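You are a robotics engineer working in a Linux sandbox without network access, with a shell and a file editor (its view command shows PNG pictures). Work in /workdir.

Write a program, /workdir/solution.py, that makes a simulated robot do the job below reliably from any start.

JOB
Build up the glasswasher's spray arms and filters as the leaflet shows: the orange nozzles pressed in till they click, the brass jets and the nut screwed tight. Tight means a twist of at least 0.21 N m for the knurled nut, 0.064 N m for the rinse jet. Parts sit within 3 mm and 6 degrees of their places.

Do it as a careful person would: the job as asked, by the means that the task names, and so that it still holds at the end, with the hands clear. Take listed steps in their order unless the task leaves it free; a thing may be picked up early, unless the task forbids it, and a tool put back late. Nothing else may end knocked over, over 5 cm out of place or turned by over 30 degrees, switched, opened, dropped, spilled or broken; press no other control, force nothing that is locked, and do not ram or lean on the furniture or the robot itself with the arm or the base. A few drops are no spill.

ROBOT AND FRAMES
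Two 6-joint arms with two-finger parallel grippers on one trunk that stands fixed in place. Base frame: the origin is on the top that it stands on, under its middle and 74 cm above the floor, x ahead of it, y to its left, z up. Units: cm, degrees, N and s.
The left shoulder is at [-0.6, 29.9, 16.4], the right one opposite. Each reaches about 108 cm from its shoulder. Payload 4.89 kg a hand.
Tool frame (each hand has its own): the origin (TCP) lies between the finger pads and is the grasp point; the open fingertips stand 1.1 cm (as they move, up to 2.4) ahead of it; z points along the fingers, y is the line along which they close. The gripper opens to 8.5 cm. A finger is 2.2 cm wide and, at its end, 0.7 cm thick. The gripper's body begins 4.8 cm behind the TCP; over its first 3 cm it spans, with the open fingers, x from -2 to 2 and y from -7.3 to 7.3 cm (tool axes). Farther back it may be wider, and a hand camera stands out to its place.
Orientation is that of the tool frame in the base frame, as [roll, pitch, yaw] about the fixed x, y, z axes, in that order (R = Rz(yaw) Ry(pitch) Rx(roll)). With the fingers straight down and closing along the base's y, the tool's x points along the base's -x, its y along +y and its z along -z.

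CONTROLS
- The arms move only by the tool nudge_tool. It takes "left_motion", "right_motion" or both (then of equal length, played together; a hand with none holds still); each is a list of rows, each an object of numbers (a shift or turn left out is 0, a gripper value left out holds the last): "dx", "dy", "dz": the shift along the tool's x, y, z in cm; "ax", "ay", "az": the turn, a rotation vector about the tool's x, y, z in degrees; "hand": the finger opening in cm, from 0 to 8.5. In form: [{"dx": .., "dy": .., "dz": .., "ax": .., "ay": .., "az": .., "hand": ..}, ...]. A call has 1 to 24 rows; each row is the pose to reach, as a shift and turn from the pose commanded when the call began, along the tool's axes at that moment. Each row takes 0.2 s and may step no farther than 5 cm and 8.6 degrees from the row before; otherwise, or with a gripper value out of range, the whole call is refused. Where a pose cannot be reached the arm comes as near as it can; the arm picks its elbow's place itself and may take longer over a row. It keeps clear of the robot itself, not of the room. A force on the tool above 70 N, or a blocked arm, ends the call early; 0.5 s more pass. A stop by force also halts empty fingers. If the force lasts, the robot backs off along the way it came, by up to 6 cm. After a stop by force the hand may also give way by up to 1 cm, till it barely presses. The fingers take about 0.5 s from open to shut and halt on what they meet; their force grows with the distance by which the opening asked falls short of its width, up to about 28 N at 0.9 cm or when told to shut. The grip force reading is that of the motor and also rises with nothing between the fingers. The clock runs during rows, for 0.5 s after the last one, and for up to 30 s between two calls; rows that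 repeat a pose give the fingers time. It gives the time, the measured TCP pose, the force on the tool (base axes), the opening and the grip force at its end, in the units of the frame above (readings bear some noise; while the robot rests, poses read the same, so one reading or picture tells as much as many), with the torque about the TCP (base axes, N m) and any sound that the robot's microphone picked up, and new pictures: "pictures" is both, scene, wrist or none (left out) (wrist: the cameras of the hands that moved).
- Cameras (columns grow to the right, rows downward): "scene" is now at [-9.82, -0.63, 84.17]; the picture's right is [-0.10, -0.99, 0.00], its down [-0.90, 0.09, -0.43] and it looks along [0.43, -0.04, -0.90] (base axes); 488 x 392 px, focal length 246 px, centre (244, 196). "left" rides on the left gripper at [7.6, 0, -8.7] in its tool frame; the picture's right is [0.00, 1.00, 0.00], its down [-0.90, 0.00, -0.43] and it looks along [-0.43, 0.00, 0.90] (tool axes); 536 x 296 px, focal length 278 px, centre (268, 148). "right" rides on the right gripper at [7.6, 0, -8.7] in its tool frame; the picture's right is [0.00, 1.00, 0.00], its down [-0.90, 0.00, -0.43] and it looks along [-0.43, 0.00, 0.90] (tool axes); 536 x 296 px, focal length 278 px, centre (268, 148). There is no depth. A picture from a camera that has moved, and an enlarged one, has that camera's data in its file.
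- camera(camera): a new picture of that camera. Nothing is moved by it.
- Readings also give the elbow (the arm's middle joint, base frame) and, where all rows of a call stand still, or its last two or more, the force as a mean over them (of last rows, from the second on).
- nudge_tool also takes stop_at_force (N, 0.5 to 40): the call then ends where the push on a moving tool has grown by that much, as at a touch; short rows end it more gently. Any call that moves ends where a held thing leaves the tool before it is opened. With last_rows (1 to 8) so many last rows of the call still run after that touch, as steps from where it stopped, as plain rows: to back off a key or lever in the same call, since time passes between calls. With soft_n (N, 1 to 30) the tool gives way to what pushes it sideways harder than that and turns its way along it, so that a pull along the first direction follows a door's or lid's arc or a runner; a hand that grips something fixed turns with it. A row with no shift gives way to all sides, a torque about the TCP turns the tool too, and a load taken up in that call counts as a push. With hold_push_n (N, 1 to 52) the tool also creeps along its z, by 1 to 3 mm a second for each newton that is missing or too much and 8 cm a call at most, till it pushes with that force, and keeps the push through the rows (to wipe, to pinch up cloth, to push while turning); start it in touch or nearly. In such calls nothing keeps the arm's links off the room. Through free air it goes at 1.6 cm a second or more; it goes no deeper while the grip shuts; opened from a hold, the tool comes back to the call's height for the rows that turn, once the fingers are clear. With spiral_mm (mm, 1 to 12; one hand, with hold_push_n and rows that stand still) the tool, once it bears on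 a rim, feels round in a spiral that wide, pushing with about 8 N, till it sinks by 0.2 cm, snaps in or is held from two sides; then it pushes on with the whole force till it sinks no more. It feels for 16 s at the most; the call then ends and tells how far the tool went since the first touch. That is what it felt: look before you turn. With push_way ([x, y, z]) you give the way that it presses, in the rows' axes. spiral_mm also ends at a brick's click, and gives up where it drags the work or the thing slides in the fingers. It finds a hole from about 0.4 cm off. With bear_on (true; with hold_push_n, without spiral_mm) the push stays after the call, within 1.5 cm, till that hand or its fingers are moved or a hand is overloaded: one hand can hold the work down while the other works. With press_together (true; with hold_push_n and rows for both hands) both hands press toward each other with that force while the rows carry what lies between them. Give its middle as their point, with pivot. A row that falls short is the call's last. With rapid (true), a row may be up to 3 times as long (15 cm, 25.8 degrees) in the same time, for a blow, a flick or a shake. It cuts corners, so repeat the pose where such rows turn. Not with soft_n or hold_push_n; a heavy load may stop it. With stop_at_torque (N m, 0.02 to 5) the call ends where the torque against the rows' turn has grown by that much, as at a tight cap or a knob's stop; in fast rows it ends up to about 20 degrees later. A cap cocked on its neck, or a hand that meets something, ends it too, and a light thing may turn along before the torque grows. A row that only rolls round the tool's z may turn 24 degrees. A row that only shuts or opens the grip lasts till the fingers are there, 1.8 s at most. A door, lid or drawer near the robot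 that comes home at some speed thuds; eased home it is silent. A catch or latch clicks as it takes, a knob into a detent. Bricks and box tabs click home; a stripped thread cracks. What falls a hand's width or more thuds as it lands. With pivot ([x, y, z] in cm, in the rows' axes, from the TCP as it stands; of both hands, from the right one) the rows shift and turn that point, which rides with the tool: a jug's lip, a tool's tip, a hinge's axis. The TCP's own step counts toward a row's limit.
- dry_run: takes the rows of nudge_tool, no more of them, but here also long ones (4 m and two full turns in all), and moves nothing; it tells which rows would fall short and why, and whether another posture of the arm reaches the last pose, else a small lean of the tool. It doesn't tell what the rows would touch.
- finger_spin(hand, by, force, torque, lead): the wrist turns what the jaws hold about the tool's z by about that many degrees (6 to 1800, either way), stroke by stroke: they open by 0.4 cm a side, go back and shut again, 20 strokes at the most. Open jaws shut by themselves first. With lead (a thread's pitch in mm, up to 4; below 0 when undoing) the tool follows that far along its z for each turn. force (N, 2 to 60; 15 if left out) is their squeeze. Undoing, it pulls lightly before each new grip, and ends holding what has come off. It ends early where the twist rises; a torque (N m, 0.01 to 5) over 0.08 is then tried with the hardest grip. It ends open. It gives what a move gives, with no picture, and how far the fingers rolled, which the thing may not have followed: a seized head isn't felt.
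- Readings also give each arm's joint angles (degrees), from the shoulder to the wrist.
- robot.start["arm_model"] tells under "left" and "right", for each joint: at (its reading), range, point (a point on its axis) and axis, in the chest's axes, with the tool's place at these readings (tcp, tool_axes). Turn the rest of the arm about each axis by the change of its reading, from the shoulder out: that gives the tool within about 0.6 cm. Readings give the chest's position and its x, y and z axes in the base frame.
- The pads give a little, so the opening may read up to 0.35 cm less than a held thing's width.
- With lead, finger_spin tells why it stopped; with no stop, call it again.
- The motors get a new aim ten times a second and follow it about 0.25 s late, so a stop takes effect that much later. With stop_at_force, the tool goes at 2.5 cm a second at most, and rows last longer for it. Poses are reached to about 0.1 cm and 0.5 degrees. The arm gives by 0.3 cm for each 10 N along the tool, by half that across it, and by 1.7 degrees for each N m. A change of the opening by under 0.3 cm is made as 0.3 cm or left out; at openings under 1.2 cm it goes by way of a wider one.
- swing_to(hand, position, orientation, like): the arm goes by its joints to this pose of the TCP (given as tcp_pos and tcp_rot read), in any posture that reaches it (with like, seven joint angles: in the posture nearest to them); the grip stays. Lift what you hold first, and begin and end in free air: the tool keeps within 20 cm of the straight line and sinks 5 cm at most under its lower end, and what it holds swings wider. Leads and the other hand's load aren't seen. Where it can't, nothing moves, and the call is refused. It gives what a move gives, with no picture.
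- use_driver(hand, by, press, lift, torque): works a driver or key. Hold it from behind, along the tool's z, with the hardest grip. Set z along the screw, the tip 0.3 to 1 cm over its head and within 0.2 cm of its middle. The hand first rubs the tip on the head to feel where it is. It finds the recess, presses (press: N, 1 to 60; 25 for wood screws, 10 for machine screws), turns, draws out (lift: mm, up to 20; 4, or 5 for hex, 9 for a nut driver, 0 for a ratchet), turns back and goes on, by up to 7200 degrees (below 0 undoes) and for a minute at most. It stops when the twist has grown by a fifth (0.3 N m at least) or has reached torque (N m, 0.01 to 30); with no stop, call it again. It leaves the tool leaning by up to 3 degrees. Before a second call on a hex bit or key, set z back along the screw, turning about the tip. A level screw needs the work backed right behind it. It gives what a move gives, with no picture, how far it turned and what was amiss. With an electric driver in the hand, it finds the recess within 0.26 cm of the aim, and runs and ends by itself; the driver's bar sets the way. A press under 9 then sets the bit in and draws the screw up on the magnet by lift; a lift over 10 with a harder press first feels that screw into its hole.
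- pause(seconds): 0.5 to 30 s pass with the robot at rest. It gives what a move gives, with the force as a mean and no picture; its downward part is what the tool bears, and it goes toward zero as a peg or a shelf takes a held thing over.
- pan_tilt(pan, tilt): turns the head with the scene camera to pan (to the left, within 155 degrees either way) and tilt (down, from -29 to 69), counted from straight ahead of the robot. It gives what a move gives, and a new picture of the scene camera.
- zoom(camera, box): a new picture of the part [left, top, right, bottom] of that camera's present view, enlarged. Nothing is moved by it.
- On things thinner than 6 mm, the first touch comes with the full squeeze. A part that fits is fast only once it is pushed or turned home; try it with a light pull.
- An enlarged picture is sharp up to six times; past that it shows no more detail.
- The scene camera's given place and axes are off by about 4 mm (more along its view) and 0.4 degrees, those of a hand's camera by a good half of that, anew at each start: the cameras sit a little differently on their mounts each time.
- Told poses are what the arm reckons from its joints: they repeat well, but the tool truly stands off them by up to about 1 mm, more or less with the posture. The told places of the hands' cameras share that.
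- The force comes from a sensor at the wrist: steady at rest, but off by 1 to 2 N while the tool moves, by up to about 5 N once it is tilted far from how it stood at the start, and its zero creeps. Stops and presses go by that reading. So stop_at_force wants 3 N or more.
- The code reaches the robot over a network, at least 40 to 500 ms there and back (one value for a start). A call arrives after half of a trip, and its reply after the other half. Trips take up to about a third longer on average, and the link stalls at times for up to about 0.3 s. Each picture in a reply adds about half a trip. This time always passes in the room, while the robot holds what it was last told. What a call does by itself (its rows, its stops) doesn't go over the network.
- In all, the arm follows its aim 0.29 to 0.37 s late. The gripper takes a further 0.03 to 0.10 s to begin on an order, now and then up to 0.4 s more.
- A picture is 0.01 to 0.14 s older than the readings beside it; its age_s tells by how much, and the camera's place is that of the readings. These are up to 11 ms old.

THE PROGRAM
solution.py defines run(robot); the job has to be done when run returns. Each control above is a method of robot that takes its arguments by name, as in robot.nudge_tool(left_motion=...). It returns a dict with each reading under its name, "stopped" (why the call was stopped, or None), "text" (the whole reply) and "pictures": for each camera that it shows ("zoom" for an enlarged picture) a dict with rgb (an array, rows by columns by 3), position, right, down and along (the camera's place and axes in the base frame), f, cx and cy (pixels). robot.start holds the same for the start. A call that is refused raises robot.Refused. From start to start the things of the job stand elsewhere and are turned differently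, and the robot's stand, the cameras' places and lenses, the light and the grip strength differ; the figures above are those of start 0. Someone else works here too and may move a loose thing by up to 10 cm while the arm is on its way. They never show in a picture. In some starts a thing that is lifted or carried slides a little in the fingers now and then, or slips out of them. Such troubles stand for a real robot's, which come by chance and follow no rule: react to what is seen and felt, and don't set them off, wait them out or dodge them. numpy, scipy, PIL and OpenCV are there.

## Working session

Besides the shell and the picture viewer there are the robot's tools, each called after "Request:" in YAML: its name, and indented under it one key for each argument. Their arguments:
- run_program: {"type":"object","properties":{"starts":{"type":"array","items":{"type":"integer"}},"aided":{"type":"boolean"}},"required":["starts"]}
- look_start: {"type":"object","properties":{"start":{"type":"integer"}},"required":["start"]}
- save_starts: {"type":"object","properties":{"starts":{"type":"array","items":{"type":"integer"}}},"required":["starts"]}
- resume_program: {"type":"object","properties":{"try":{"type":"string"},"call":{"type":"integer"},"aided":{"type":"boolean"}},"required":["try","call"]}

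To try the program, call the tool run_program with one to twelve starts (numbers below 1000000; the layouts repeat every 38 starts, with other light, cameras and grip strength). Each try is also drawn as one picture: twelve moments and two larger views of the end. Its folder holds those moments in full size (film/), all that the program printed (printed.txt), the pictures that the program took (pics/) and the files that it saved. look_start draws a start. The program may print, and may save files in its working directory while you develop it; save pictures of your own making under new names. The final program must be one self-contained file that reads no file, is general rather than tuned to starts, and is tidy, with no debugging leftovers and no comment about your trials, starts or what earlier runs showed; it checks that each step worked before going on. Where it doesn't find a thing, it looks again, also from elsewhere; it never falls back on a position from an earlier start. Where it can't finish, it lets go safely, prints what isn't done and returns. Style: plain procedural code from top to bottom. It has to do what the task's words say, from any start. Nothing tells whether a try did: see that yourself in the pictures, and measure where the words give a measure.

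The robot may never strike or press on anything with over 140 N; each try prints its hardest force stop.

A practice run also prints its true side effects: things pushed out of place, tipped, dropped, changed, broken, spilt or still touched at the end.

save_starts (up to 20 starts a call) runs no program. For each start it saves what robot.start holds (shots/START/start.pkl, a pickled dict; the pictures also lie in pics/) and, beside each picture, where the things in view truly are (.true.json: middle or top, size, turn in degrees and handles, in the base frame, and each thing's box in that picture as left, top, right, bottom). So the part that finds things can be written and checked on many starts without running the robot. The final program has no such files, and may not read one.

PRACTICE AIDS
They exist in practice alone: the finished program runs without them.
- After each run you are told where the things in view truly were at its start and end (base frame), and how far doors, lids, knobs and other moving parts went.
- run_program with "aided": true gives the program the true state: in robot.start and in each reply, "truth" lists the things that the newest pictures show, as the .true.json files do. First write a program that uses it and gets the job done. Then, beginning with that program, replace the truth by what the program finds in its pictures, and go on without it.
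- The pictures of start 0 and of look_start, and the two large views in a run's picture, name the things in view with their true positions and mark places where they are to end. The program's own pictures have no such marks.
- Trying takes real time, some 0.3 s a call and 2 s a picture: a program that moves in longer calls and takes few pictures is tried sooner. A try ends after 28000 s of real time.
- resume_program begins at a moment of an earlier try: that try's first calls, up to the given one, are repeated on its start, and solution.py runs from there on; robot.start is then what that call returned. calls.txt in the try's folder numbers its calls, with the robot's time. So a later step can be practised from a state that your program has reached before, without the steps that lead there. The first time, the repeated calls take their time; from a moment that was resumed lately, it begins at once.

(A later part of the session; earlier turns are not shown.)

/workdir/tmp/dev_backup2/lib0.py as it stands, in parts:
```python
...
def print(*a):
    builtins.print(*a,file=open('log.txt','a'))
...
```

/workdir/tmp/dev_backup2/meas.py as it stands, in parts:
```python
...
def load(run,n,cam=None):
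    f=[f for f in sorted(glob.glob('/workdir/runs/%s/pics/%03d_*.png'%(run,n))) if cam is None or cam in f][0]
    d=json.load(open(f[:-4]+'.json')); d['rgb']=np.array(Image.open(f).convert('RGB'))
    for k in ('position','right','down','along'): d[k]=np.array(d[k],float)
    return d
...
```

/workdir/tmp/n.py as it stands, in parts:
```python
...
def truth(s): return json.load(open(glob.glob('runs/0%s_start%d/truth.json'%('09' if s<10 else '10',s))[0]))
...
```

```bash
cd /workdir; sed -n 1,330p dev/p7_job.py
```

```text
# ---------------------------------------------------------------- looking closely

def reseat():
    for name in SEATS:
        if name in SEATED:
            WORLD[name] = dict(kind=PARTS[name], pose=seat_of(name) @ SEATED[name])


def calibrate_hand(robot, hand):
    """Find how a hand's camera sits on its mount, from the plate seen all round; gives the plate's pose."""
    point, views = carry(WORLD["plate"]["pose"], (0, 0, 7)), []
    for yaw, tilt in ((-150, 0), (-90, 10), (-30, -25), (0, 15), (30, 0), (90, -10), (150, 0)):
        tool = looking_at(point, yaw + 10 * unrest("plate"), tilt, 26)
        if clearance(hand, tool, hand_balls(8.5), obstacles(hand)) > 1:
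            travel(robot, hand, tool)
            views.append(close_up(robot, hand, point, 12))
    if len(views) < 3:
        raise Setback("there is no room to look at the plate")
    plate = dict(kind="plate", pose=fit(views, "plate", WORLD["plate"]["pose"], [0.6, 0.6, 0, 0, 0, 1], 1.5)[0])
    calibrate(views, [(plate, [0.5, 0.5, 0.03, 0.03, 0.03, 1])])
    if fit(views, "plate", plate["pose"], [0.1, 0.1, 0, 0, 0, 0.1], 0)[1] < 0.4:
        raise Setback("the pictures of the plate don't agree")
    return plate["pose"]


def first_survey(robot):
    """Find the board, the leaflet and the plate, correct all three cameras on the plate, and find the parts."""
    LENS.clear()
    view = FIRST["scene"] = overview(robot)
    find_board(view)
    find_leaflet(view)
    find_plate(view)
    left, right = (calibrate_hand(robot, hand) for hand in SIDE)
    if length(left[:3, 3] - right[:3, 3]) > 0.5:
        raise Setback("the two hands don't agree on where the plate is")
    WORLD["plate"]["pose"] = left @ from_twist(to_twist(inverse(left) @ right) / 2)
    calibrate([view], [(WORLD["plate"], [0.01] * 6), (WORLD["board"], [1, 1, 0.03, 0.03, 0.03, 1])])
    find_leaflet(view)
    assign(view, list(PARTS))


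def survey_again(robot):
    """Find the plate and the loose parts anew; what the head can't see is taken to lie where it lay."""
    view = overview(robot)
    pose, match = best_fit([view], "plate", WORLD["plate"]["pose"], [0.4, 0.4, 0, 0, 0, 1], 1.0, solids_of(SEATED))
    log("survey plate", rd(to_twist(inverse(WORLD["plate"]["pose"]) @ pose)), rd(match))  #D
    if match < 0.5:
        find_plate(view)
    elif length(pose[:3, 3] - WORLD["plate"]["pose"][:3, 3]) > 0.3:
        WORLD["plate"]["pose"] = pose
    reseat()
    loose = [name for name in PARTS if name not in SEATED]
    before = [WORLD[name] for name in loose if name in WORLD]
    before = [thing for thing in before if credit(view, thing["kind"], place_of(thing)[None])[0]]
    view["expected"] = KDTree(np.vstack([changes(view, FIRST["scene"]), *map(place_of, before)])[:, :2])
    if loose:
        assign(view, loose)
    for thing in before:
        missing = [name for name in loose if name not in WORLD and PARTS[name] == thing["kind"]]
        if missing and all(length(place_of(thing) - place_of(WORLD[name])) > 1.3 for name in PARTS if name in WORLD):
            WORLD[missing[0]] = thing
    log("survey", {n: rd(place_of(WORLD[n]), 1) + [rd(WORLD[n].get("match", 0))] if n in WORLD else None for n in loose})  #D


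def search(robot, name):
    """Take a known part of the same kind, or else look over the table with the hands' cameras."""
    for other in PARTS:
        if PARTS[other] == PARTS[name] and other in WORLD and other not in SEATED:
            WORLD[name] = WORLD.pop(other)
            return
    for x, y in itertools.product((13, 28, 43, 55), (0, -15, 15, -30, 30, -45, 45)):
        point = np.array([x, y, floor_at((x, y, 0))], float)
        for view in look_round(robot, point, 11, 27):
            assign(view, [name], (point, 11))
            if name in WORLD:
                return
    REFUTED.clear()
    raise Setback("the %s is nowhere to be seen" % PARTS[name])


def locate(robot, name, hand=None):
    """Measure a loose part from two sides, if possible with this hand."""
    kind, point = PARTS[name], place_of(WORLD[name])
    views = list(look_round(robot, point, size_of(kind) + 1.2, 18 + size_of(kind) / 2, name, hand))
    if not views:
        raise Setback("there is no room to look at the %s" % kind)
    pose, match = measure(views, name)
    log("located", name, rd(carry(pose, middle_of(kind))), rd(lean_of(pose)), rd(match))  #D
    if match < 0.7: keep("loc_%04d" % READ["clock"], dict(views=views, name=name, world=WORLD, lens=LENS))  #D
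    if match < 0.55:
        REFUTED.append((kind, point))
        raise Setback("the %s is not where it was" % kind)
    WORLD[name]["pose"] = pose


def look_again(robot, hand, name):
    """A part's pose as the hand sees it from where it is."""
    thing = WORLD[name]
    kind, pose, point = thing["kind"], thing["pose"], place_of(thing)
    view = close_up(robot, hand, point, size_of(kind) + 0.8)
    spread = on_the_level(pose, 0.2, 1.0 if "holes" in SHAPES[kind] else 3.0)
    pose, match = best_fit([view], kind, pose, spread + np.r_[[0.02] * 3, 0.3, 0.3, 0], 0.5, neighbours(name, point))
    log("again", rd(to_twist(inverse(thing["pose"]) @ pose)), rd(match))  #D
    if match < 0.55:
        raise Setback("the %s has moved" % kind)
    return pose


def check_hold(robot, hand):
    """Measure how the held part sits in the fingers; tells whether it was plainly seen."""
    name, in_hand = HELD[hand]
    kind, pose = PARTS[name], tool_now(hand) @ in_hand
    view = close_up(robot, hand, carry(pose, middle_of(kind)), min(size_of(kind), 6.0) + 0.8)
    for slack in (1, 2.5):
        spread = [0.3 * slack, 0.12, 0.2 * slack, 1, 5 * slack, 0.5 * ("holes" in SHAPES[kind])]
        seen, match = best_fit([view], kind, pose, spread, 0.7 * slack)
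        log("hold", rd(to_twist(inverse(pose) @ seen)), rd(match))  #D
        if match > 0.55:
            HELD[hand] = name, inverse(tool_now(hand)) @ seen
            return True
    return False


def refit(views, name, point, spread, reach):
    """Fit the plate, or a part on it, anew."""
    thing, blockers = WORLD[name], neighbours(name, point, 16)
    for hand, (held, in_hand) in HELD.items():
        blockers += placed(SHAPES[PARTS[held]]["solids"], tool_now(hand) @ in_hand)
    pose, match = best_fit(views, thing["kind"], thing["pose"], spread, reach, blockers)
    log("refit", name, rd(carry(pose @ inverse(thing["pose"]), point) - point, 3), rd(to_twist(inverse(thing["pose"]) @ pose)[3:]), rd(match))  #D
    if match < 0.45:
        raise Setback("the %s is not where it was" % thing["kind"])
    thing["pose"] = pose
    if "holes" in SHAPES[thing["kind"]]:
        SEATED[name] = turn("z", heading((inverse(seat_of(name)) @ pose)[:3, 0]))


def check_seat(robot, hand, name):
    """Measure the thing that takes a part: first as a whole, then close round the part's place."""
    carrier, _, rim, _ = SEATS[name]
    mouth = (0, 0, rim + SHAPES[PARTS[name]]["low"])
    point = carry(seat_of(name), mouth)
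    view = close_up(robot, hand, point, 12)
    refit([view], "plate", point, [0.4, 0.4, 0, 0, 0, 0.5], 1.0)
    reseat()
    loose = carrier != "plate"
    if loose:
        refit([view], carrier, point, [0.15, 0.15, 0.05, 0.5, 0.5, 1.5], 0.6)
    point = carry(seat_of(name), mouth)
    view = close_up(robot, hand, point, 3.2)
    refit([view], carrier, point, [0.15, 0.15, 0.02 * loose, 0.1 * loose, 0.1 * loose, 0.1], 0.35)


def seen_in_place(robot, hand, name):
    """Whether the hand's camera shows a part where it is taken to sit."""
    kind, pose, point = PARTS[name], WORLD[name]["pose"], place_of(WORLD[name])
    view = close_up(robot, hand, point, min(size_of(kind), 6.0) + 1.0)
    spread = [0.15, 0.15, 0.05, 1, 1, 1.0 * ("holes" in SHAPES[kind])]
    seen, match = best_fit([view], kind, pose, spread, 0.4, neighbours(name, point))
    off = to_twist(inverse(pose) @ seen)
    log("in place?", name, rd(off), rd(match))  #D
    return match > 0.5 and length(off[:3]) < 0.4 and length(off[3:]) < 5


# ---------------------------------------------------------------- picking up and setting down

def close_on(robot, hand, tool, width, kind):
    """Feel the last bit of the way to a grip, and shut the fingers."""
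    slide(robot, hand, tool @ shift(z=-2.5), 1.5)
    if feel_toward(robot, hand, tool, 5, 0.25):
        raise Setback("the fingers met something on the way to the %s" % kind)
    if length((tool_now(hand) - tool)[:3, 3]) > 0.35:
        raise Setback("the hand fell short of the %s" % kind)
    set_fingers(robot, hand, width - 1.5)
    if not grips_something(hand):
        raise Setback("the fingers missed the %s" % kind)


def lift_clear(robot, hand):
    """Raise the held part straight up, off the spindle or out of a recess if it is there."""
    name, in_hand = HELD[hand]
    rise = 3.0
    if SEATS[name][0] in WORLD:
        off = (tool_now(hand) @ in_hand - seat_of(name))[:3, 3]
        if length(off[:2]) < 2.5:
            rise = max(rise, SEATS[name][3] + 2 - off[2])
    if feel_toward(robot, hand, shift(z=rise) @ AIM[hand], 18, 0.45):
        let_go(robot, hand)
        raise Setback("the %s is held fast" % PARTS[name])


def pick_up(robot, name, move):
    hand, width = move["hand"], move["width"]
    log("PLAN", name, hand, "final" if move["final"] else rd(move["goal"][:3, 3]), "lean", rd(lean_of(move["goal"]), 0), "slant", rd(180 - lean_of(move["pose"] @ move["grip"]), 0), rd(180 - lean_of(move["goal"] @ move["grip"]), 0), "spare", move["spare"], "cost", rd(move["cost"]))  #D
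    set_fingers(robot, hand, width + move["spare"])
    travel(robot, hand, move["pose"] @ move["grip"] @ shift(z=-5))
    WORLD[name]["pose"] = look_again(robot, hand, name) @ inverse(WORLD[name]["pose"]) @ move["pose"]
    close_on(robot, hand, WORLD[name]["pose"] @ move["grip"], width, PARTS[name])
    HELD[hand] = name, inverse(move["grip"])
    lift_clear(robot, hand)


def let_go(robot, hand):
    name, in_hand = HELD.pop(hand)
    WORLD[name]["pose"] = tool_now(hand) @ in_hand
    set_fingers(robot, hand, opening_now(hand) + 0.7)
    slide(robot, hand, AIM[hand] @ shift(z=-5), 0.5)


def set_down(robot, hand, goal):
    travel(robot, hand, shift(z=3) @ goal @ inverse(HELD[hand][1]))
    planned = goal @ inverse(HELD[hand][1])
    if lean_of(goal) < 1:
        check_hold(robot, hand)
    tool = goal @ inverse(HELD[hand][1])
    if angle(tool[:3, 2], planned[:3, 2]) > 12:
        tool = planned
    slide(robot, hand, shift(z=2.5) @ tool, 0.8)
    if not feel_toward(robot, hand, shift(z=0.5) @ tool, 4, 0.2):
        feel_toward(robot, hand, shift(z=-0.5) @ tool, 3, 0.06)
    log("set down", rd(tool_now(hand)[2, 3] - tool[2, 3]))  #D
    let_go(robot, hand)


def make_room(robot, name):
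    """Move the nearest loose part that can be gripped away from one that can't."""
    point = place_of(WORLD[name])
    gaps = {other: distances(point[None], packed(solids_of([other])))[0]
            for other in PARTS if other in WORLD and other != name and other not in SEATED}
    for other in sorted(gaps, key=lambda one: gaps[one] + 2 * unrest(name)):
        if gaps[other] < 9:
            locate(robot, other)
            move = plan_move(other, False)
            if move:
                pick_up(robot, other, move)
                return set_down(robot, move["hand"], move["goal"])
    raise Setback("there is no room to grip the %s" % PARTS[name])


# ---------------------------------------------------------------- putting a part in its place

def beside(hand, name, tool):
    """A free pose near one over a part's place, from which the camera sees that place past the fingers."""
    balls, pack = carried_balls(hand, opening_now(hand)), obstacles(hand)
    level = turn("z", heading(tool[:3, 1]) - 90)
    offsets = [(2.5, y, 2.5) for y in (4.5, -4.5)] * ("holes" in SHAPES[PARTS[name]])
    offsets = offsets or [(size_of(PARTS[name]) / 2 + 0.5, y, z) for z in (2.5, 4, 6) for y in (0, 2, -2)]
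    options = [shift(*carry(level, offset)) @ tool for offset in offsets]
    return max(options, key=lambda pose: min(1.0, clearance(hand, pose, balls, pack)) + unrest(name) / 4)


def touch_down(robot, hand, name, tool, force):
    """Lower a held part till the push has grown by a force; gives how far it then is over its place."""
    rim = SEATS[name][2]
    for low, step in ((rim + 0.3, 0.2), (rim - 0.6, 0.06), (0.3, 0.25), (-0.8, 0.06)):
        drop = AIM[hand][2, 3] - tool[2, 3] - low
        if drop > 0.15 and feel_toward(robot, hand, shift(z=-drop) @ AIM[hand], force, step):
            break
    log("  at", rd(tool_now(hand)[:3, 3] - tool[:3, 3], 3), READ[hand + "_wrist_force"])  #D
    return tool_now(hand)[2, 3] - tool[2, 3]


def drop_in(robot, hand, name, tool):
    """Lower a loosely fitting part into its place, feeling round where it sticks; tells whether it got there."""
    height, felt_round = np.inf, False
    for _ in range(8):
        before, height = height, touch_down(robot, hand, name, tool, 6)
        if height < 0.25:
            return height > -0.6
        if before - height < 0.1:
            if felt_round:
                break
            felt_round = True
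            send(robot, hand, [AIM[hand]] * 2, hold_push_n=8, spiral_mm=3, push_way=(-AIM[hand][2, :3]).tolist())
    return False


def work_in(robot, hand, name, tool):
    """Work a nozzle into its hole with small turns, and only then press it hard; tells whether it went in."""
    start, in_hand, snaps, rest = AIM[hand], HELD[hand][1], len(HEARD), READ[hand + "_wrist_force"][2]
    inside = 0.6 - 0.035 * abs(SEATS[name][1][0, 3])  # the arm rocks, the more the farther out it is pressed
    trail = []  #D
    for depth in np.arange(0.3, 2.6, 0.15):
        turns = [in_hand @ turn("z", degrees) @ inverse(in_hand) for degrees in (6, 12, 6, 0, -6, -12, -6, 0, 0, 0)]
        send(robot, hand, [shift(z=-depth) @ start @ one for one in turns])
        height, push = tool_now(hand)[2, 3] - tool[2, 3], READ[hand + "_wrist_force"][2] - rest
        trail.append("%.2f:%.0f" % (height, push))  #D
        if len(HEARD) > snaps or push > (24 if height < inside else 7):
            break
    log("  worked", *trail, "snap" * (len(HEARD) > snaps))  #D
    slide(robot, hand, shift(z=0.1) @ tool_now(hand))
    return len(HEARD) > snaps or -0.3 < height < inside


def start_thread(robot, hand, name, tool):
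    """Set a screwed part on its thread, and tell by a light pull whether the thread has taken it."""
    height = touch_down(robot, hand, name, tool, 3)
    stopped = feel_toward(robot, hand, shift(z=0.6) @ AIM[hand], 4, 0.06)
    log("  thread taken", stopped, rd(tool_now(hand)[2, 3] - tool[2, 3] - height), READ[hand + "_wrist_force"])  #D
    return stopped and tool_now(hand)[2, 3] - tool[2, 3] < height + 0.25


def insert(robot, hand, goal):
    """Bring the held part into its place; a nozzle is pressed in and a thread is started before it is let go."""
    name, snaps = HELD[hand][0], len(HEARD)
    kind, free, spin = PARTS[name], SEATS[name][3], inverse(seat_of(name)) @ goal
    put_in = start_thread if kind in THREADS else work_in if kind in PROUD else drop_in
    for attempt in range(6):
        travel(robot, hand, beside(hand, name, shift(z=free) @ seat_of(name) @ spin @ inverse(HELD[hand][1])))
        if not check_hold(robot, hand):
            raise Setback("the %s is askew in the fingers" % kind)
        check_seat(robot, hand, name)
        aside = carry(turn("z", 137 * attempt), (0.14 * (attempt > 0), 0, 0))
        tool = shift(*aside) @ seat_of(name) @ spin @ inverse(HELD[hand][1])
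        if clearance(hand, shift(z=0.3) @ tool, hand_balls(opening_now(hand)), obstacles(hand)) < -0.1:
            raise Setback("the %s has slid too far in the fingers" % kind)
        slide(robot, hand, shift(z=free + 2) @ tool, 1.5)
        slide(robot, hand, shift(z=free + 0.8) @ tool, 1.0)
        send(robot, hand, line(AIM[hand], shift(z=free + 0.3) @ tool, 0.2) + [shift(z=free + 0.3) @ tool])
        if kind in PROUD:
            line_up(robot, hand, AIM[hand], carry(HELD[hand][1], (0, 0, SHAPES[kind]["low"])))
        if put_in(robot, hand, name, tool):
            break
        lift_clear(robot, hand)
    else:
        raise Setback("the %s won't go in" % kind)
    SEATED[name] = shift(z=0 if kind == "wash nozzle" and len(HEARD) > snaps else PROUD.get(kind, 0))
    let_go(robot, hand)
```

```bash
cd /workdir; sed -n 330,600p dev/p7_job.py
```

```text
    let_go(robot, hand)
    reseat()
    if not seen_in_place(robot, hand, name):
        del SEATED[name]
        raise Setback("the %s is not seen in its place" % kind)


def press_till_snap(robot, hand):
    """Press down in small steps till a snap is heard or the push is firm; tells whether it snapped."""
    start, snaps, rest = AIM[hand], len(HEARD), READ[hand + "_wrist_force"][2]
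    for depth in np.arange(0.3, 1.9, 0.15):
        send(robot, hand, [shift(z=-depth) @ start] * 2)
        if len(HEARD) > snaps or READ[hand + "_wrist_force"][2] - rest > 24:
            break
    log("  pressed", rd(depth), rd(tool_now(hand)[:3, 3] - start[:3, 3]), READ[hand + "_wrist_force"], len(HEARD) - snaps)  #D
    slide(robot, hand, shift(z=0.1) @ tool_now(hand))
    return len(HEARD) > snaps


# ---------------------------------------------------------------- making parts fast

def come_over(robot, name, tips, width, sweep_=0):
    """Bring the better placed hand over a point for its fingertips, with room to turn; gives the hand and its goal."""
    options = []
    for hand, yaw in itertools.product(SIDE, range(0, 360, 15 if "tubes" in SHAPES[PARTS[name]] else 180)):
        tool, pack = tips @ downward(yaw) @ shift(z=-fingertip(width)), obstacles(hand, without=[name])
        cost = awkwardness(hand, tool, width, 1.6, (), pack) + unrest(name) + length(tool[:3, 3] - AIM[hand][:3, 3]) / 50
        if cost < np.inf:
            turned = [tool @ turn("z", a) for a in np.linspace(-sweep_, sweep_, 9)]
            cost += sum(clearance(hand, pose, hand_balls(width + 1.6), pack) < 0.03 for pose in turned)
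            options.append((cost, hand, tool))
    if not options:
        raise Setback("there is no room over the %s" % PARTS[name])
    _, hand, tool = min(options, key=lambda option: option[0])
    set_fingers(robot, hand, width + 1.6)
    travel(robot, hand, tool @ shift(z=-5))
    return hand, tool


def press_home(robot, name):
    """Press on a nozzle with shut fingertips till it snaps in or is felt to be home."""
    hand, tool = come_over(robot, name, seat_of(name) @ shift(z=SHAPES[PARTS[name]]["high"]), 0)
    tool = shift(*(look_again(robot, hand, name) - WORLD[name]["pose"])[:2, 3]) @ tool
    set_fingers(robot, hand, 0)
    slide(robot, hand, shift(z=1.5) @ tool, 1.5)
    touched = feel_toward(robot, hand, shift(z=-0.6) @ tool, 4, 0.08)
    home = touched and (press_till_snap(robot, hand) or tool_now(hand)[2, 3] - tool[2, 3] < 0.15)
    log("  press home", touched, home, rd(tool_now(hand)[2, 3] - tool[2, 3]))  #D
    slide(robot, hand, shift(z=5) @ tool, 1.0)
    if not home:
        raise Setback("a nozzle did not click in")
    SEATED[name] = shift()


def withstands(robot, hand, twist):
    """Grip what lies between the fingers and twist it by degrees; tells whether it holds against that twist."""
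    start, width, rest = AIM[hand], opening_now(hand), READ[hand + "_wrist_torque"][2]
    set_fingers(robot, hand, 0)
    for degrees in np.arange(1.0, 24, 1.0):
        send(robot, hand, [start @ turn("z", degrees)] * 3)
        reached = READ[hand + "_wrist_torque"][2] - rest
        if reached >= twist:
            break
    log("  twist", degrees, rd(reached), "rest", rest)  #D
    set_fingers(robot, hand, width)
    return reached >= twist


def screw_home(robot, name):
    """Screw a started part in till the twist rises, and check its depth and that it is tight."""
    kind, half_width, lowest = PARTS[name], GRIPS[PARTS[name]][0], GRIPS[PARTS[name]][3]
    hand, tool = come_over(robot, name, seat_of(name) @ shift(z=lowest), 2 * half_width, 100)
    tool = shift(*(look_again(robot, hand, name) - WORLD[name]["pose"])[:2, 3]) @ tool
    slide(robot, hand, shift(z=SEATED[name][2, 3] + 2) @ tool, 1.5)
    if feel_toward(robot, hand, SEATED[name] @ tool, 5, 0.25):
        raise Setback("the fingers met something on the way to the %s" % kind)
    for _ in range(4):
        turns = np.clip(SEATED[name][2, 3] / PITCH + 1, 1, 5)
        reply = note(robot.finger_spin(hand=hand, by=float(360 * turns), lead=10 * PITCH, torque=THREADS[kind][0]))
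        resync(hand)
        height = AIM[hand][2, 3] - tool[2, 3]
        log("  spun", rd(AIM[hand][:3, 3] - tool[:3, 3]), rd(joints_now(hand)[5]), READ[hand + "_wrist_force"])  #D
        SEATED[name] = shift(z=max(0, height))
        if height < 0:
            slide(robot, hand, shift(z=-height) @ AIM[hand])
        if reply["stopped"] and height < 0.3 and withstands(robot, hand, THREADS[kind][1]):
            SEATED[name] = shift()
            break
    else:
        raise Setback("the %s did not come tight" % kind)
    slide(robot, hand, AIM[hand] @ shift(z=-5), 1.0)


def straighten(robot, name):
    """Pinch an arm near its end, so that it turns within its play to where the leaflet shows it."""
    end = max((9, -9), key=lambda x: -carry(seat_of(name), (x, 0, 0))[0])
    width = 2 * GRIPS[PARTS[name]][0]
    hand, tool = come_over(robot, name, seat_of(name) @ shift(end, 0, 0.3), width)
    close_on(robot, hand, tool, width, PARTS[name])
    set_fingers(robot, hand, width + 1.6)
    slide(robot, hand, AIM[hand] @ shift(z=-5), 1.0)


# ---------------------------------------------------------------- the job

def height_in_place(name):
    """How far over its place a part sits, if it is in it; else None."""
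    off = inverse(seat_of(name)) @ WORLD[name]["pose"]
    turned = "holes" in SHAPES[PARTS[name]] and abs(off[1, 0]) > 0.1
    if length(off[:2, 3]) < 0.4 and lean_of(off) < 5 and off[2, 3] < PROUD.get(PARTS[name], 0) + 0.25 and not turned:
        return max(0.01, off[2, 3]) if PARTS[name] in PROUD else 0.0
    return None


def bring(robot, name):
    """Make one move that brings a part nearer to its place."""
    if name not in WORLD:
        search(robot, name)
    move = plan_move(name, True)
    locate(robot, name, move and move["hand"])
    if height_in_place(name) is not None:
        SEATED[name] = shift(z=height_in_place(name))
        return reseat()
    move = plan_move(name, True)
    if not move:
        return make_room(robot, name)
    pick_up(robot, name, move)
    (insert if move["final"] else set_down)(robot, move["hand"], move["goal"])


def fit_part(robot, name):
    for _ in range(6):
        if name not in SEATED:
            bring(robot, name)
    if name not in SEATED:
        raise Setback("the %s could not be brought to its place" % PARTS[name])
    if PARTS[name] in THREADS:
        screw_home(robot, name)
    elif SEATED[name][2, 3]:
        press_home(robot, name)
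    reseat()
    DONE.add(name)
    checkpoint(name)  #D


def free_hands(robot):
    """After a setback, set down what is still held and draw both hands back."""
    for hand in SIDE:
        if hand in HELD and not grips_something(hand):
            name, in_hand = HELD.pop(hand)
            WORLD[name]["pose"] = AIM[hand] @ in_hand
        if hand in HELD:
            name, in_hand = HELD[hand]
            lift_clear(robot, hand)
            pose = WORLD[name]["pose"]
            foot = np.r_[pose[:2, 3], carry(pose, part_balls(PARTS[name])[:, :3])[:, 2].min()]
            rest = shift(*-foot) @ pose if "tubes" in SHAPES[PARTS[name]] else np.eye(4)
            way = dict(grip=inverse(in_hand), width=opening_now(hand), rest=rest)
            goal = best_release(hand, name, way, free_spots(name), {one: obstacles(one) for one in SIDE})[1]
            set_down(robot, hand, pose if goal is None else goal)
        elif AIM[hand][2, 3] < 25:
            if grips_something(hand):
                set_fingers(robot, hand, opening_now(hand) + 0.7)
            back = AIM[hand] @ shift(z=-4)
            feel_toward(robot, hand, back if joints_for(hand, back) is not None else shift(z=4) @ AIM[hand], 15, 0.45)


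def recover(robot, name):
    """Free the hands and find everything anew; a part last had near its place is first looked for there."""
    free_hands(robot)
    near = (name in WORLD and name in PARTS and name not in SEATED
            and length((WORLD[name]["pose"] - seat_of(name))[:2, 3]) < 2)
    survey_again(robot)
    if near:
        elsewhere = WORLD.get(name)
        for height in (PROUD.get(PARTS[name], 0), SEATS[name][2]):
            WORLD[name] = dict(kind=PARTS[name], pose=seat_of(name) @ shift(z=height))
            try:
                return locate(robot, name)
            except Setback:
                del WORLD[name]
        if elsewhere:
            WORLD[name] = elsewhere


def persist(robot, name, step, *arguments):
    """Do a step, putting things in order and trying afresh after each setback; tells whether it was done."""
    upset = False
    for _ in range(12):
        try:
            if upset:
                recover(robot, name) if "plate" in WORLD and name != "plate" else free_hands(robot)
                upset = False
            step(robot, *arguments)
            return True
        except (Setback, robot.Refused) as setback:
            print("%s: %s" % (name, setback))
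            log("SETBACK", name, setback)  #D
            TRIES[name], upset = TRIES.get(name, 0) + 1, True
    return False


def review(robot):
    """Look over the finished work: set the arms straight, and note which parts are not seen in their places."""
    for _ in range(4):
        point = carry(WORLD["plate"]["pose"], (0, 0, 8))
        views = list(look_round(robot, point, 14, 28))
        refit(views, "plate", point, [0.4, 0.4, 0, 0, 0, 0.5], 1.0)
        reseat()
        askew = []
        for arm in ("wash arm", "rinse arm"):
            refit(views, arm, point, [0.15, 0.15, 0.05, 0.5, 0.5, 1.5], 0.6)
            askew += [arm] * int(abs(heading(SEATED[arm][:3, 0])) > 0.6)
        reseat()
        if not askew:
            break
        for arm in askew:
            straighten(robot, arm)
    unseen = [name for name in PARTS if name not in COVERED]
    for view in look_round(robot, point, 14, 28):
        unseen = [name for name in unseen if not seen_in_place(robot, view["camera"], name)]
    for name in unseen:
        del SEATED[name]
        DONE.remove(name)


def begin(robot):
    note(robot.start)
    for hand in SIDE:
        FIRST[hand] = as_view(robot.start["pictures"][hand], hand)
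        AIM[hand], ASKED[hand] = tool_now(hand), opening_now(hand)
        slide(robot, hand, shift(z=max(0, 45 - AIM[hand][2, 3])) @ AIM[hand])


def finish(robot):
    free_hands(robot)
    for hand in SIDE:
        park(robot, hand)


COVERED = ("bearing ring", "spacer sleeve", "thrust washer")
ORDER = (["overflow pipe", "filter cup", "fine sieve", "bearing ring", "wash arm"]
         + ["wash nozzle %d" % i for i in range(1, 7)] + ["spacer sleeve", "rinse arm", "thrust washer", "knurled nut"]
         + ["rinse jet %d" % i for i in range(1, 5)])
```

```bash
cd /workdir; cat tmp/p.py; cat tmp/h.py; cat tmp/s.py; cat dev/vis.py
```

```text
exec(open('/workdir/dev/vis.py').read()); exec(open('dev/p6_plan.py').read())
ORDER=["overflow pipe","filter cup","fine sieve","bearing ring","wash arm"]+["wash nozzle %d"%i for i in range(1,7)]+["spacer sleeve","rinse arm","thrust washer","knurled nut"]+["rinse jet %d"%i for i in range(1,5)]
for s in map(int,sys.argv[1:]):
    W,L=pickle.load(open('tmp/world%d.pkl'%s,'rb')); WORLD.clear(); WORLD.update(W); out=[]; T0=time.time()
    for n in ORDER:
        if n not in WORLD: continue
        o='%s(%.0f,%.0f;%.0f)'%(n.split()[1][:4],*place_of(WORLD[n])[:2],lean_of(WORLD[n]['pose']))
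        for k in range(4):
            t0=time.time()
            try: m=plan_move(n)
            except Setback as e: o+=' FAIL'; break
            o+=' %s%.0f/%.0f:%.1f%s'%(m['hand'][0],np.degrees(np.arctan2(m['grip'][0,2],-m['grip'][2,2])),180-lean_of(m['pose']@m['grip']),m['cost'],'[%.0fs]'%(time.time()-t0) if time.time()-t0>4 else '')
            WORLD[n]['pose']=m['goal']
            if m['final']: break
        WORLD[n]['pose']=seat_of(n); out.append(o)
    print(s,'%.0fs'%(time.time()-T0),' | '.join(out))
exec(open('/workdir/dev/vis.py').read()); exec(open('dev/p6_plan.py').read()); exec(open('dev/p7_job.py').read())
def zooms(run):
    calls=[l.split() for l in open('runs/%s/calls.txt'%run)]; T=[float(c[1]) for c in calls if c[3] in('zoom','pan_tilt')]
    fs=sorted([f for f in glob.glob('runs/%s/pics/*.json'%run) if 'true' not in f and not f.split('/')[-1].startswith('000')],key=lambda f:int(f.split('/')[-1].split('_')[0]))
    assert len(T)==len(fs),(len(T),len(fs)); return np.array(T),fs
def tool_at(run,t):
    T,fs=zooms(run); i=np.flatnonzero(T<=t+.6)[-1]; j=json.load(open(fs[i])); j['rgb']=np.zeros((2,2,3)); return as_view(j,'x')['told']@inverse(CAMERA),fs[i]
def state_at(run,t):
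    c=[(float(re.match(r'\[(\d+)',l).group(1)),int(l.split()[3])) for l in open('runs/%s/log.txt'%run) if 'CHECKPOINT' in l]
    return state('runs/%s/state_%d.pkl'%(run,[n for tt,n in c if tt<=t][-1]))
def report(hand,tool,op):
    q=joints_for(hand,tool); arm,upper=arm_balls(hand,q); hb=hand_balls(op); g=moved_balls(tool,hb); F=arm_frames(hand,q)
    S={n:solids_of([n]) for n in WORLD}; S.update({'room%d'%i:[s] for i,s in enumerate(ROOM)}); S['oarm']=arm_balls(OTHER[hand],PARKED)[1]; S['tray']=placed([TRAY],WORLD['board']['pose'])
    out=[]
    for n,s in S.items():
        for tag,B in (('arm',arm),('hand',g)):
            d=distances(B[:,:3],packed(s))-B[:,3]; i=d.argmin(); out.append((round(float(d[i]),1),n,tag,int(i) if tag=='arm' else rd(hb[i],1)))
    print('  q',rd(q,0),'tcp',rd(tool[:3,3],1),'z',rd(tool[:3,2]),'x',rd(tool[:3,0]),'elbow',rd(F[1][:3,3],1),'wrist',rd(F[2][:3,3],1)); print('    ',[o for o in sorted(out,key=lambda o:o[0]) if o[2]=='arm'][:3],[o for o in sorted(out,key=lambda o:o[0]) if o[2]=='hand' and o[3][3]>1][:3])
if __name__=='__main__':
  for run,t in (('030_start0',1210),('030_start0',1257),('030_start3',556),('030_start3',1114),('030_start16',1615)):
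    state_at(run,t); tool,f=tool_at(run,t); print(run,t,f); report('right',tool@shift(z=4.5),2.8)
  for run,t,d in (('030_start11',2498,2.4),('030_start18',1017,2.5)):
    state_at(run,t); tool,f=tool_at(run,t); print(run,t,f); report('right',shift(z=-d)@tool,1.7)
exec(open('/workdir/dev/vis.py').read()); exec(open('dev/p6_plan.py').read()); exec(open('dev/p7_job.py').read())
def log(*a): print(*a)
for run,st,ns,name in (('023_start16',639,(2,),'knurled nut'),('023_start7',553,(2,3),'wash nozzle 6'),('023_start0',622,(6,),'wash nozzle 6'),('023_start3',144,(2,),'wash arm')):
    state('runs/%s/state_%d.pkl'%(run,st)); FIRST['scene']=mosaic(run,0); REFUTED.clear(); TRIES[name]=1
    print(run,{n:rd(place_of(w),1) for n,w in WORLD.items() if n in PARTS and n not in SEATED})
    for n in ns:
        v=mosaic(run,n); ov=overview; overview=lambda r:v; t0=time.time(); survey_again(None); overview=ov; print('%.0fs'%(time.time()-t0),len(v['expected'].data))
        im=overlay(v,[(w['kind'],w['pose']) for n,w in WORLD.items() if n in PARTS and n not in SEATED])
        for p in project(v,np.c_[v['expected'].data,np.full(len(v['expected'].data),2.)]): cv2.circle(im,(int(p[0]),int(p[1])),1,(255,0,0),-1)
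        Image.fromarray(im).save('tmp/s_%s.png'%run)
import sys,glob,os
os.chdir('/workdir')
for f in ('p1_model','dbg','p2_motion','p3_camera','p4_vision','p5_find'):
    if os.path.exists('dev/%s.py'%f): exec(compile(open('dev/%s.py'%f).read(),f,'exec'))
from PIL import Image
def log(*a): pass
def big(o):
    if isinstance(o,dict): return {k:(v.astype('f4') if k=='rgb' else big(v)) for k,v in o.items()}
    if isinstance(o,list): return [big(v) for v in o]
    return o
def loadp(f): return big(pickle.load(open(f,'rb')))
def data(s): return loadp('runs/015_start%d/data.pkl'%s)
STARTS=[0,3,5,6,7,8,11,13,16,17]
def tr(D,name): return [t for t in D['truth'] if t['name']==name]
def overlay(view,items,k=1,crop=None,gamma=1):
    im=(np.clip(view['rgb']/255,0,1)**gamma*255).astype('u1'); im=cv2.resize(im,None,fx=k,fy=k,interpolation=cv2.INTER_CUBIC)
    for kind,pose in items:
        _,px,n,fl=seen_edges(view,kind,pose,view.get('blockers',[]))
        for p,f in zip(px,fl): cv2.circle(im,tuple(np.rint(((p+.5)*k-.5)*16).astype(int).tolist()),14,(0,255,0) if f else (255,0,255),-1,cv2.LINE_AA,4)
    return im
def sheet(ims,cols,name='tmp/m.png',scale=1):
    h=max(i.shape[0] for i in ims); w=max(i.shape[1] for i in ims); R=(len(ims)+cols-1)//cols
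    W=np.zeros((h*R,w*cols,3),'u1')
    for k,i in enumerate(ims): W[k//cols*h:k//cols*h+i.shape[0],k%cols*w:k%cols*w+i.shape[1]]=i
    if scale!=1: W=cv2.resize(W,None,fx=scale,fy=scale,interpolation=cv2.INTER_AREA)
    Image.fromarray(W).save(name)
def whole_of(s,sc):
    f=sorted(glob.glob('runs/015_start%d/pics/*scene.png'%s))[-1]
    return dict(rgb=np.array(Image.open(f).convert('RGB'),'f4'),told=sc['told'],camera='scene',f=sc['f']/6,centre=np.array([243.5,195.5]))
def pic(run,n,cam):
    f=glob.glob('runs/%s*/pics/%03d_*.png'%(run,n))[0]; j=json.load(open(f[:-4]+'.json')); j['rgb']=np.array(Image.open(f).convert('RGB'))
    return as_view(j,cam)
def state(f):
    S=pickle.load(open(f,'rb'))
    for k in('WORLD','LENS','AIM','HELD','TRIES','READ','SEATED','DONE'): globals()[k].clear(); globals()[k].update(S.get(k,()))
    return S
class Replay:
    """serves saved scene pictures of a run, starting at the nth whole scene picture"""
    def __init__(s,run,nth):
        fs=sorted(glob.glob('runs/%s/pics/*.png'%run),key=lambda f:int(f.split('/')[-1].split('_')[0])); i=[k for k,f in enumerate(fs) if f.endswith('_scene.png') and not f.split('/')[-1].startswith('000')][nth]; s.fs=fs[i:]
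    def nxt(s):
        f=s.fs.pop(0); j=json.load(open(f[:-4]+'.json')); j['rgb']=np.array(Image.open(f).convert('RGB')); return j
    def pan_tilt(s,**k): return dict(pictures=dict(scene=s.nxt()))
    def zoom(s,**k): return dict(pictures=dict(zoom=s.nxt()))
def mosaic(run,nth):
    global park; p=park; park=lambda *a:None; v=overview(Replay(run,nth)); park=p; return v
```

```bash
cd /workdir; ls runs | tail -30; ls runs/030_start18 | head -60; cat tmp/n.py
```

```text
015_start3
015_start5
015_start6
015_start7
015_start8
016_start0
017_start0
018_start0
019_start0
020_start0
021_start0
022_start0
023_start0
023_start16
023_start3
023_start7
024_start0
025_start0
026_start0
027_start0
028_start0
029_start0
030_start0
030_start11
030_start16
030_start18
030_start3
030_start7
031_start3
032_start0
calls.txt
film
film.png
first.pkl
fit_0252.pkl
fit_1225.pkl
loc_1676.pkl
loc_1706.pkl
loc_1734.pkl
loc_1763.pkl
loc_1796.pkl
loc_1811.pkl
loc_1828.pkl
loc_1859.pkl
loc_1928.pkl
loc_1958.pkl
loc_1996.pkl
loc_2025.pkl
log.txt
pics
printed.txt
solution.py
state_136.pkl
state_163.pkl
state_189.pkl
state_239.pkl
state_310.pkl
state_381.pkl
state_42.pkl
state_431.pkl
state_500.pkl
state_571.pkl
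state_596.pkl
state_621.pkl
state_645.pkl
state_67.pkl
state_93.pkl
__name__='x'; exec(open('tmp/h.py').read())
def truth(s): return json.load(open(glob.glob('runs/0%s_start%d/truth.json'%('09' if s<10 else '10',s))[0]))
def feats(view,kind,pose):
    pts,px,n,fl=seen_edges(view,kind,pose); k=pixel_scale(view,pose); im=smoothed(view,1.0)
    at=lambda p:cv2.remap(im,p[None].astype('f4'),None,cv2.INTER_LINEAR)[0]
    i,o=at(px[fl]-.2*k*n[fl]),at(px[fl]+.25*k*n[fl]); d=tint(kind,i[None])[0]-tint(kind,o[None])[0]
    others=solids_of([x for x in WORLD if x in SEATED or x in('plate','leaflet')])
    pen=distances(carry(pose,part_balls(kind)[:,:3]),packed(others)).min()
    return (d>.1).mean(),np.median(d),np.median(i.max(1)),pen
out=[]
def go(tag,s,v):
    T=truth(s)
    for kind in ('knurled nut','spacer sleeve'):
        if kind in SEATED: continue
        c=[np.array(t['centre']) for t in T if t['name']==kind][0]; o=[np.array(t['centre']) for t in T if t['name'] in ('knurled nut','spacer sleeve') and t['name']!=kind][0]
        S=sightings(v,kind,candidates(v,kind,10,None,True)); got=False
        for m,p in S:
            pl=carry(p,middle_of(kind)); lab='TRUE' if length((pl-c)[:2])<.7 else 'other' if length((pl-o)[:2])<1.3 else 'false'
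            if m>.62 and not(lab=='TRUE' and got): out.append((kind[:5],lab,tag,rd(pl,1),round(lean_of(p)),round(m,2),rd(feats(v,kind,p))))
            got|=lab=='TRUE'
        if not got: out.append((kind[:5],'MISSED',tag,rd(c,1)))
for s in STARTS:
    W,L=pickle.load(open('tmp/world%d.pkl'%s,'rb')); WORLD.clear(); WORLD.update(W); LENS.clear(); LENS.update(L); SEATED.clear(); go('a%d'%s,s,data(s)['scene'])
for s,t,n in ((7,1650,2),(18,1660,2),(18,1690,3),(0,1300,2),(3,1100,3),(11,500,1),(16,700,1)):
    state_at('030_start%d'%s,t); go('b%d'%s,s,mosaic('030_start%d'%s,n))
for o in sorted(out,key=lambda o:o[:2]): print(*o)
```

```bash
cd /workdir; grep -nE "SETBACK|survey|located knurled|located spacer|CHECKPOINT" runs/030_start18/log.txt | cut -c1-260 | tail -50; python3 -c "
import json; T=json.load(open('runs/010_start18/truth.json')); print(T[0]); print([(t['name'],t['centre'],t.get('tilt'),t.get('yaw')) for t in T if t['name'] in('knurled nut','spacer sleeve','wash arm','fine sieve')])"
```

```text
361:[1579] == CHECKPOINT 621 rinse arm
387:[1635] == CHECKPOINT 645 thrust washer
390:[1644] located knurled nut [15.32, -23.92, 1.25] 17.09 0.83
395:[1649] SETBACK knurled nut the left arm fell short
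399:[1659] survey plate [-0.04, 0.02, 0.0, -0.0, -0.0, 0.11] 0.93
400:[1659] survey {'knurled nut': [31.1, -1.1, 6.2, 0.9], 'rinse jet 1': [24.0, -23.6, 2.2, 0.97], 'rinse jet 2': [13.5, -7.5, 1.0, 0.97], 'rinse jet 3': [20.4, -29.7, 2.2, 0.97], 'rinse jet 4': [11.1, -13.7, 1.0, 0.94]}
403:[1676] located knurled nut [31.58, -0.47, 5.58] 33.32 0.38
404:[1676] SETBACK knurled nut the knurled nut is not where it was
407:[1686] survey plate [-0.05, 0.02, 0.0, -0.0, -0.0, 0.16] 0.93
408:[1686] survey {'knurled nut': [46.4, -1.2, 1.6, 0.73], 'rinse jet 1': [20.4, -29.7, 2.2, 0.98], 'rinse jet 2': [24.0, -23.6, 2.2, 0.97], 'rinse jet 3': [13.5, -7.5, 1.0, 0.96], 'rinse jet 4': [11.1, -13.7, 1.0, 0.94]}
412:[1706] located knurled nut [46.2, -0.36, 1.56] 90.0 0.23
413:[1706] SETBACK knurled nut the knurled nut is not where it was
416:[1717] survey plate [-0.05, 0.02, 0.0, -0.0, -0.0, 0.17] 0.93
417:[1717] survey {'knurled nut': [31.8, 3.5, 6.2, 0.73], 'rinse jet 1': [13.5, -7.5, 1.0, 0.97], 'rinse jet 2': [20.4, -29.7, 2.2, 0.97], 'rinse jet 3': [11.1, -13.7, 1.0, 0.95], 'rinse jet 4': [24.0, -23.6, 2.2, 0.97]}
420:[1734] located knurled nut [31.89, 2.5, 6.75] 89.28 0.48
421:[1734] SETBACK knurled nut the knurled nut is not where it was
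424:[1744] survey plate [-0.05, 0.02, 0.0, -0.0, -0.0, 0.17] 0.93
425:[1744] survey {'knurled nut': [32.4, -0.4, 6.2, 0.73], 'rinse jet 1': [24.0, -23.6, 2.2, 0.97], 'rinse jet 2': [13.5, -7.5, 1.0, 0.96], 'rinse jet 3': [20.4, -29.7, 2.2, 0.97], 'rinse jet 4': [11.1, -13.7, 1.0, 0.95]}
428:[1764] located knurled nut [31.75, 0.5, 6.16] 90.0 0.38
429:[1764] SETBACK knurled nut the knurled nut is not where it was
432:[1775] survey plate [-0.05, 0.02, 0.0, -0.0, -0.0, 0.17] 0.93
433:[1775] survey {'knurled nut': [30.0, 3.4, 6.2, 0.69], 'rinse jet 1': [20.4, -29.7, 2.2, 0.97], 'rinse jet 2': [13.5, -7.5, 1.0, 0.97], 'rinse jet 3': [24.0, -23.6, 2.2, 0.97], 'rinse jet 4': [11.1, -13.7, 1.0, 0.94]}
437:[1797] located knurled nut [33.03, -0.21, 17.72] 100.64 0.31
441:[1812] located knurled nut [32.79, 1.68, 16.34] 161.52 0.24
445:[1828] located knurled nut [31.35, 2.01, 6.14] 166.08 0.3
446:[1828] SETBACK knurled nut the knurled nut is not where it was
449:[1840] survey plate [-0.05, 0.02, 0.0, -0.0, -0.0, 0.17] 0.93
450:[1840] survey {'knurled nut': [28.6, 11.4, 6.2, 0.73], 'rinse jet 1': [24.0, -23.6, 2.2, 0.97], 'rinse jet 2': [13.5, -7.5, 1.0, 0.97], 'rinse jet 3': [11.1, -13.7, 1.0, 0.94], 'rinse jet 4': [20.4, -29.7, 2.2, 0.96]}
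453:[1859] located knurled nut [28.85, 10.75, 5.45] 110.08 0.6
454:[1859] SETBACK knurled nut there is no room to grip the knurled nut
458:[1874] survey plate [-0.05, 0.02, 0.0, -0.0, -0.0, 0.17] 0.93
459:[1874] survey {'knurled nut': [28.6, 11.4, 6.2, 0.72], 'rinse jet 1': [20.4, -29.7, 2.2, 0.97], 'rinse jet 2': [13.5, -7.5, 1.0, 0.96], 'rinse jet 3': [24.0, -23.6, 2.2, 0.96], 'rinse jet 4': [11.1, -13.7, 1.0, 0.94]}
464:[1897] located knurled nut [28.09, 11.44, 5.23] 171.02 0.8
465:[1897] SETBACK knurled nut there is no room to grip the knurled nut
468:[1909] survey plate [-0.05, 0.02, 0.0, -0.0, -0.0, 0.16] 0.93
469:[1909] survey {'knurled nut': [28.7, 11.4, 6.2, 0.72], 'rinse jet 1': [13.5, -7.5, 1.0, 0.97], 'rinse jet 2': [24.0, -23.6, 2.2, 0.97], 'rinse jet 3': [11.1, -13.7, 1.0, 0.94], 'rinse jet 4': [20.4, -29.7, 2.2, 0.96]}
472:[1929] located knurled nut [29.25, 10.4, 6.16] 90.0 0.56
473:[1929] SETBACK knurled nut there is no room to grip the knurled nut
476:[1940] survey plate [-0.04, 0.02, 0.0, -0.0, -0.0, 0.11] 0.93
477:[1940] survey {'knurled nut': [28.6, 11.4, 6.2, 0.73], 'rinse jet 1': [24.0, -23.6, 2.2, 0.97], 'rinse jet 2': [13.5, -7.5, 1.0, 0.97], 'rinse jet 3': [20.4, -29.7, 2.2, 0.97], 'rinse jet 4': [11.1, -13.7, 1.0, 0.96]}
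480:[1958] located knurled nut [27.4, 11.09, 5.68] 171.18 0.65
481:[1958] SETBACK knurled nut there is no room to grip the knurled nut
484:[1970] survey plate [-0.05, 0.02, 0.0, -0.0, -0.0, 0.17] 0.93
485:[1970] survey {'knurled nut': [36.7, -1.2, 6.2, 0.76], 'rinse jet 1': [11.1, -13.7, 1.0, 0.95], 'rinse jet 2': [20.4, -29.7, 2.2, 0.97], 'rinse jet 3': [13.5, -7.4, 1.0, 0.97], 'rinse jet 4': [24.0, -23.6, 2.2, 0.97]}
490:[1996] located knurled nut [35.69, -1.16, 5.76] 97.05 0.22
491:[1996] SETBACK knurled nut the knurled nut is not where it was
494:[2007] survey plate [-0.05, 0.02, 0.0, -0.0, -0.0, 0.17] 0.93
495:[2007] survey {'knurled nut': [29.1, -1.1, 6.2, 0.73], 'rinse jet 1': [24.0, -23.6, 2.2, 0.97], 'rinse jet 2': [13.5, -7.5, 1.0, 0.97], 'rinse jet 3': [20.4, -29.7, 2.2, 0.97], 'rinse jet 4': [11.1, -13.7, 1.0, 0.92]}
498:[2026] located knurled nut [30.56, -1.5, 6.0] 96.88 0.32
499:[2026] SETBACK knurled nut the knurled nut is not where it was
{'name': 'sump plate', 'centre': [33.3, 1.0, 8.9], 'size': [28.0, 18.0, 15.4], 'yaw': -90.0, 'tilt': 0, 'foot_top_z': [1.2, 16.6]}
[('fine sieve', [24.2, -37.2, 2.6], 21, -44.0), ('wash arm', [30.5, 21.5, 2.4], 0, 0.0), ('spacer sleeve', [39.9, -39.7, 1.1], 0, 82.0), ('knurled nut', [15.3, -24.0, 1.2], 17, -141.0)]
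```

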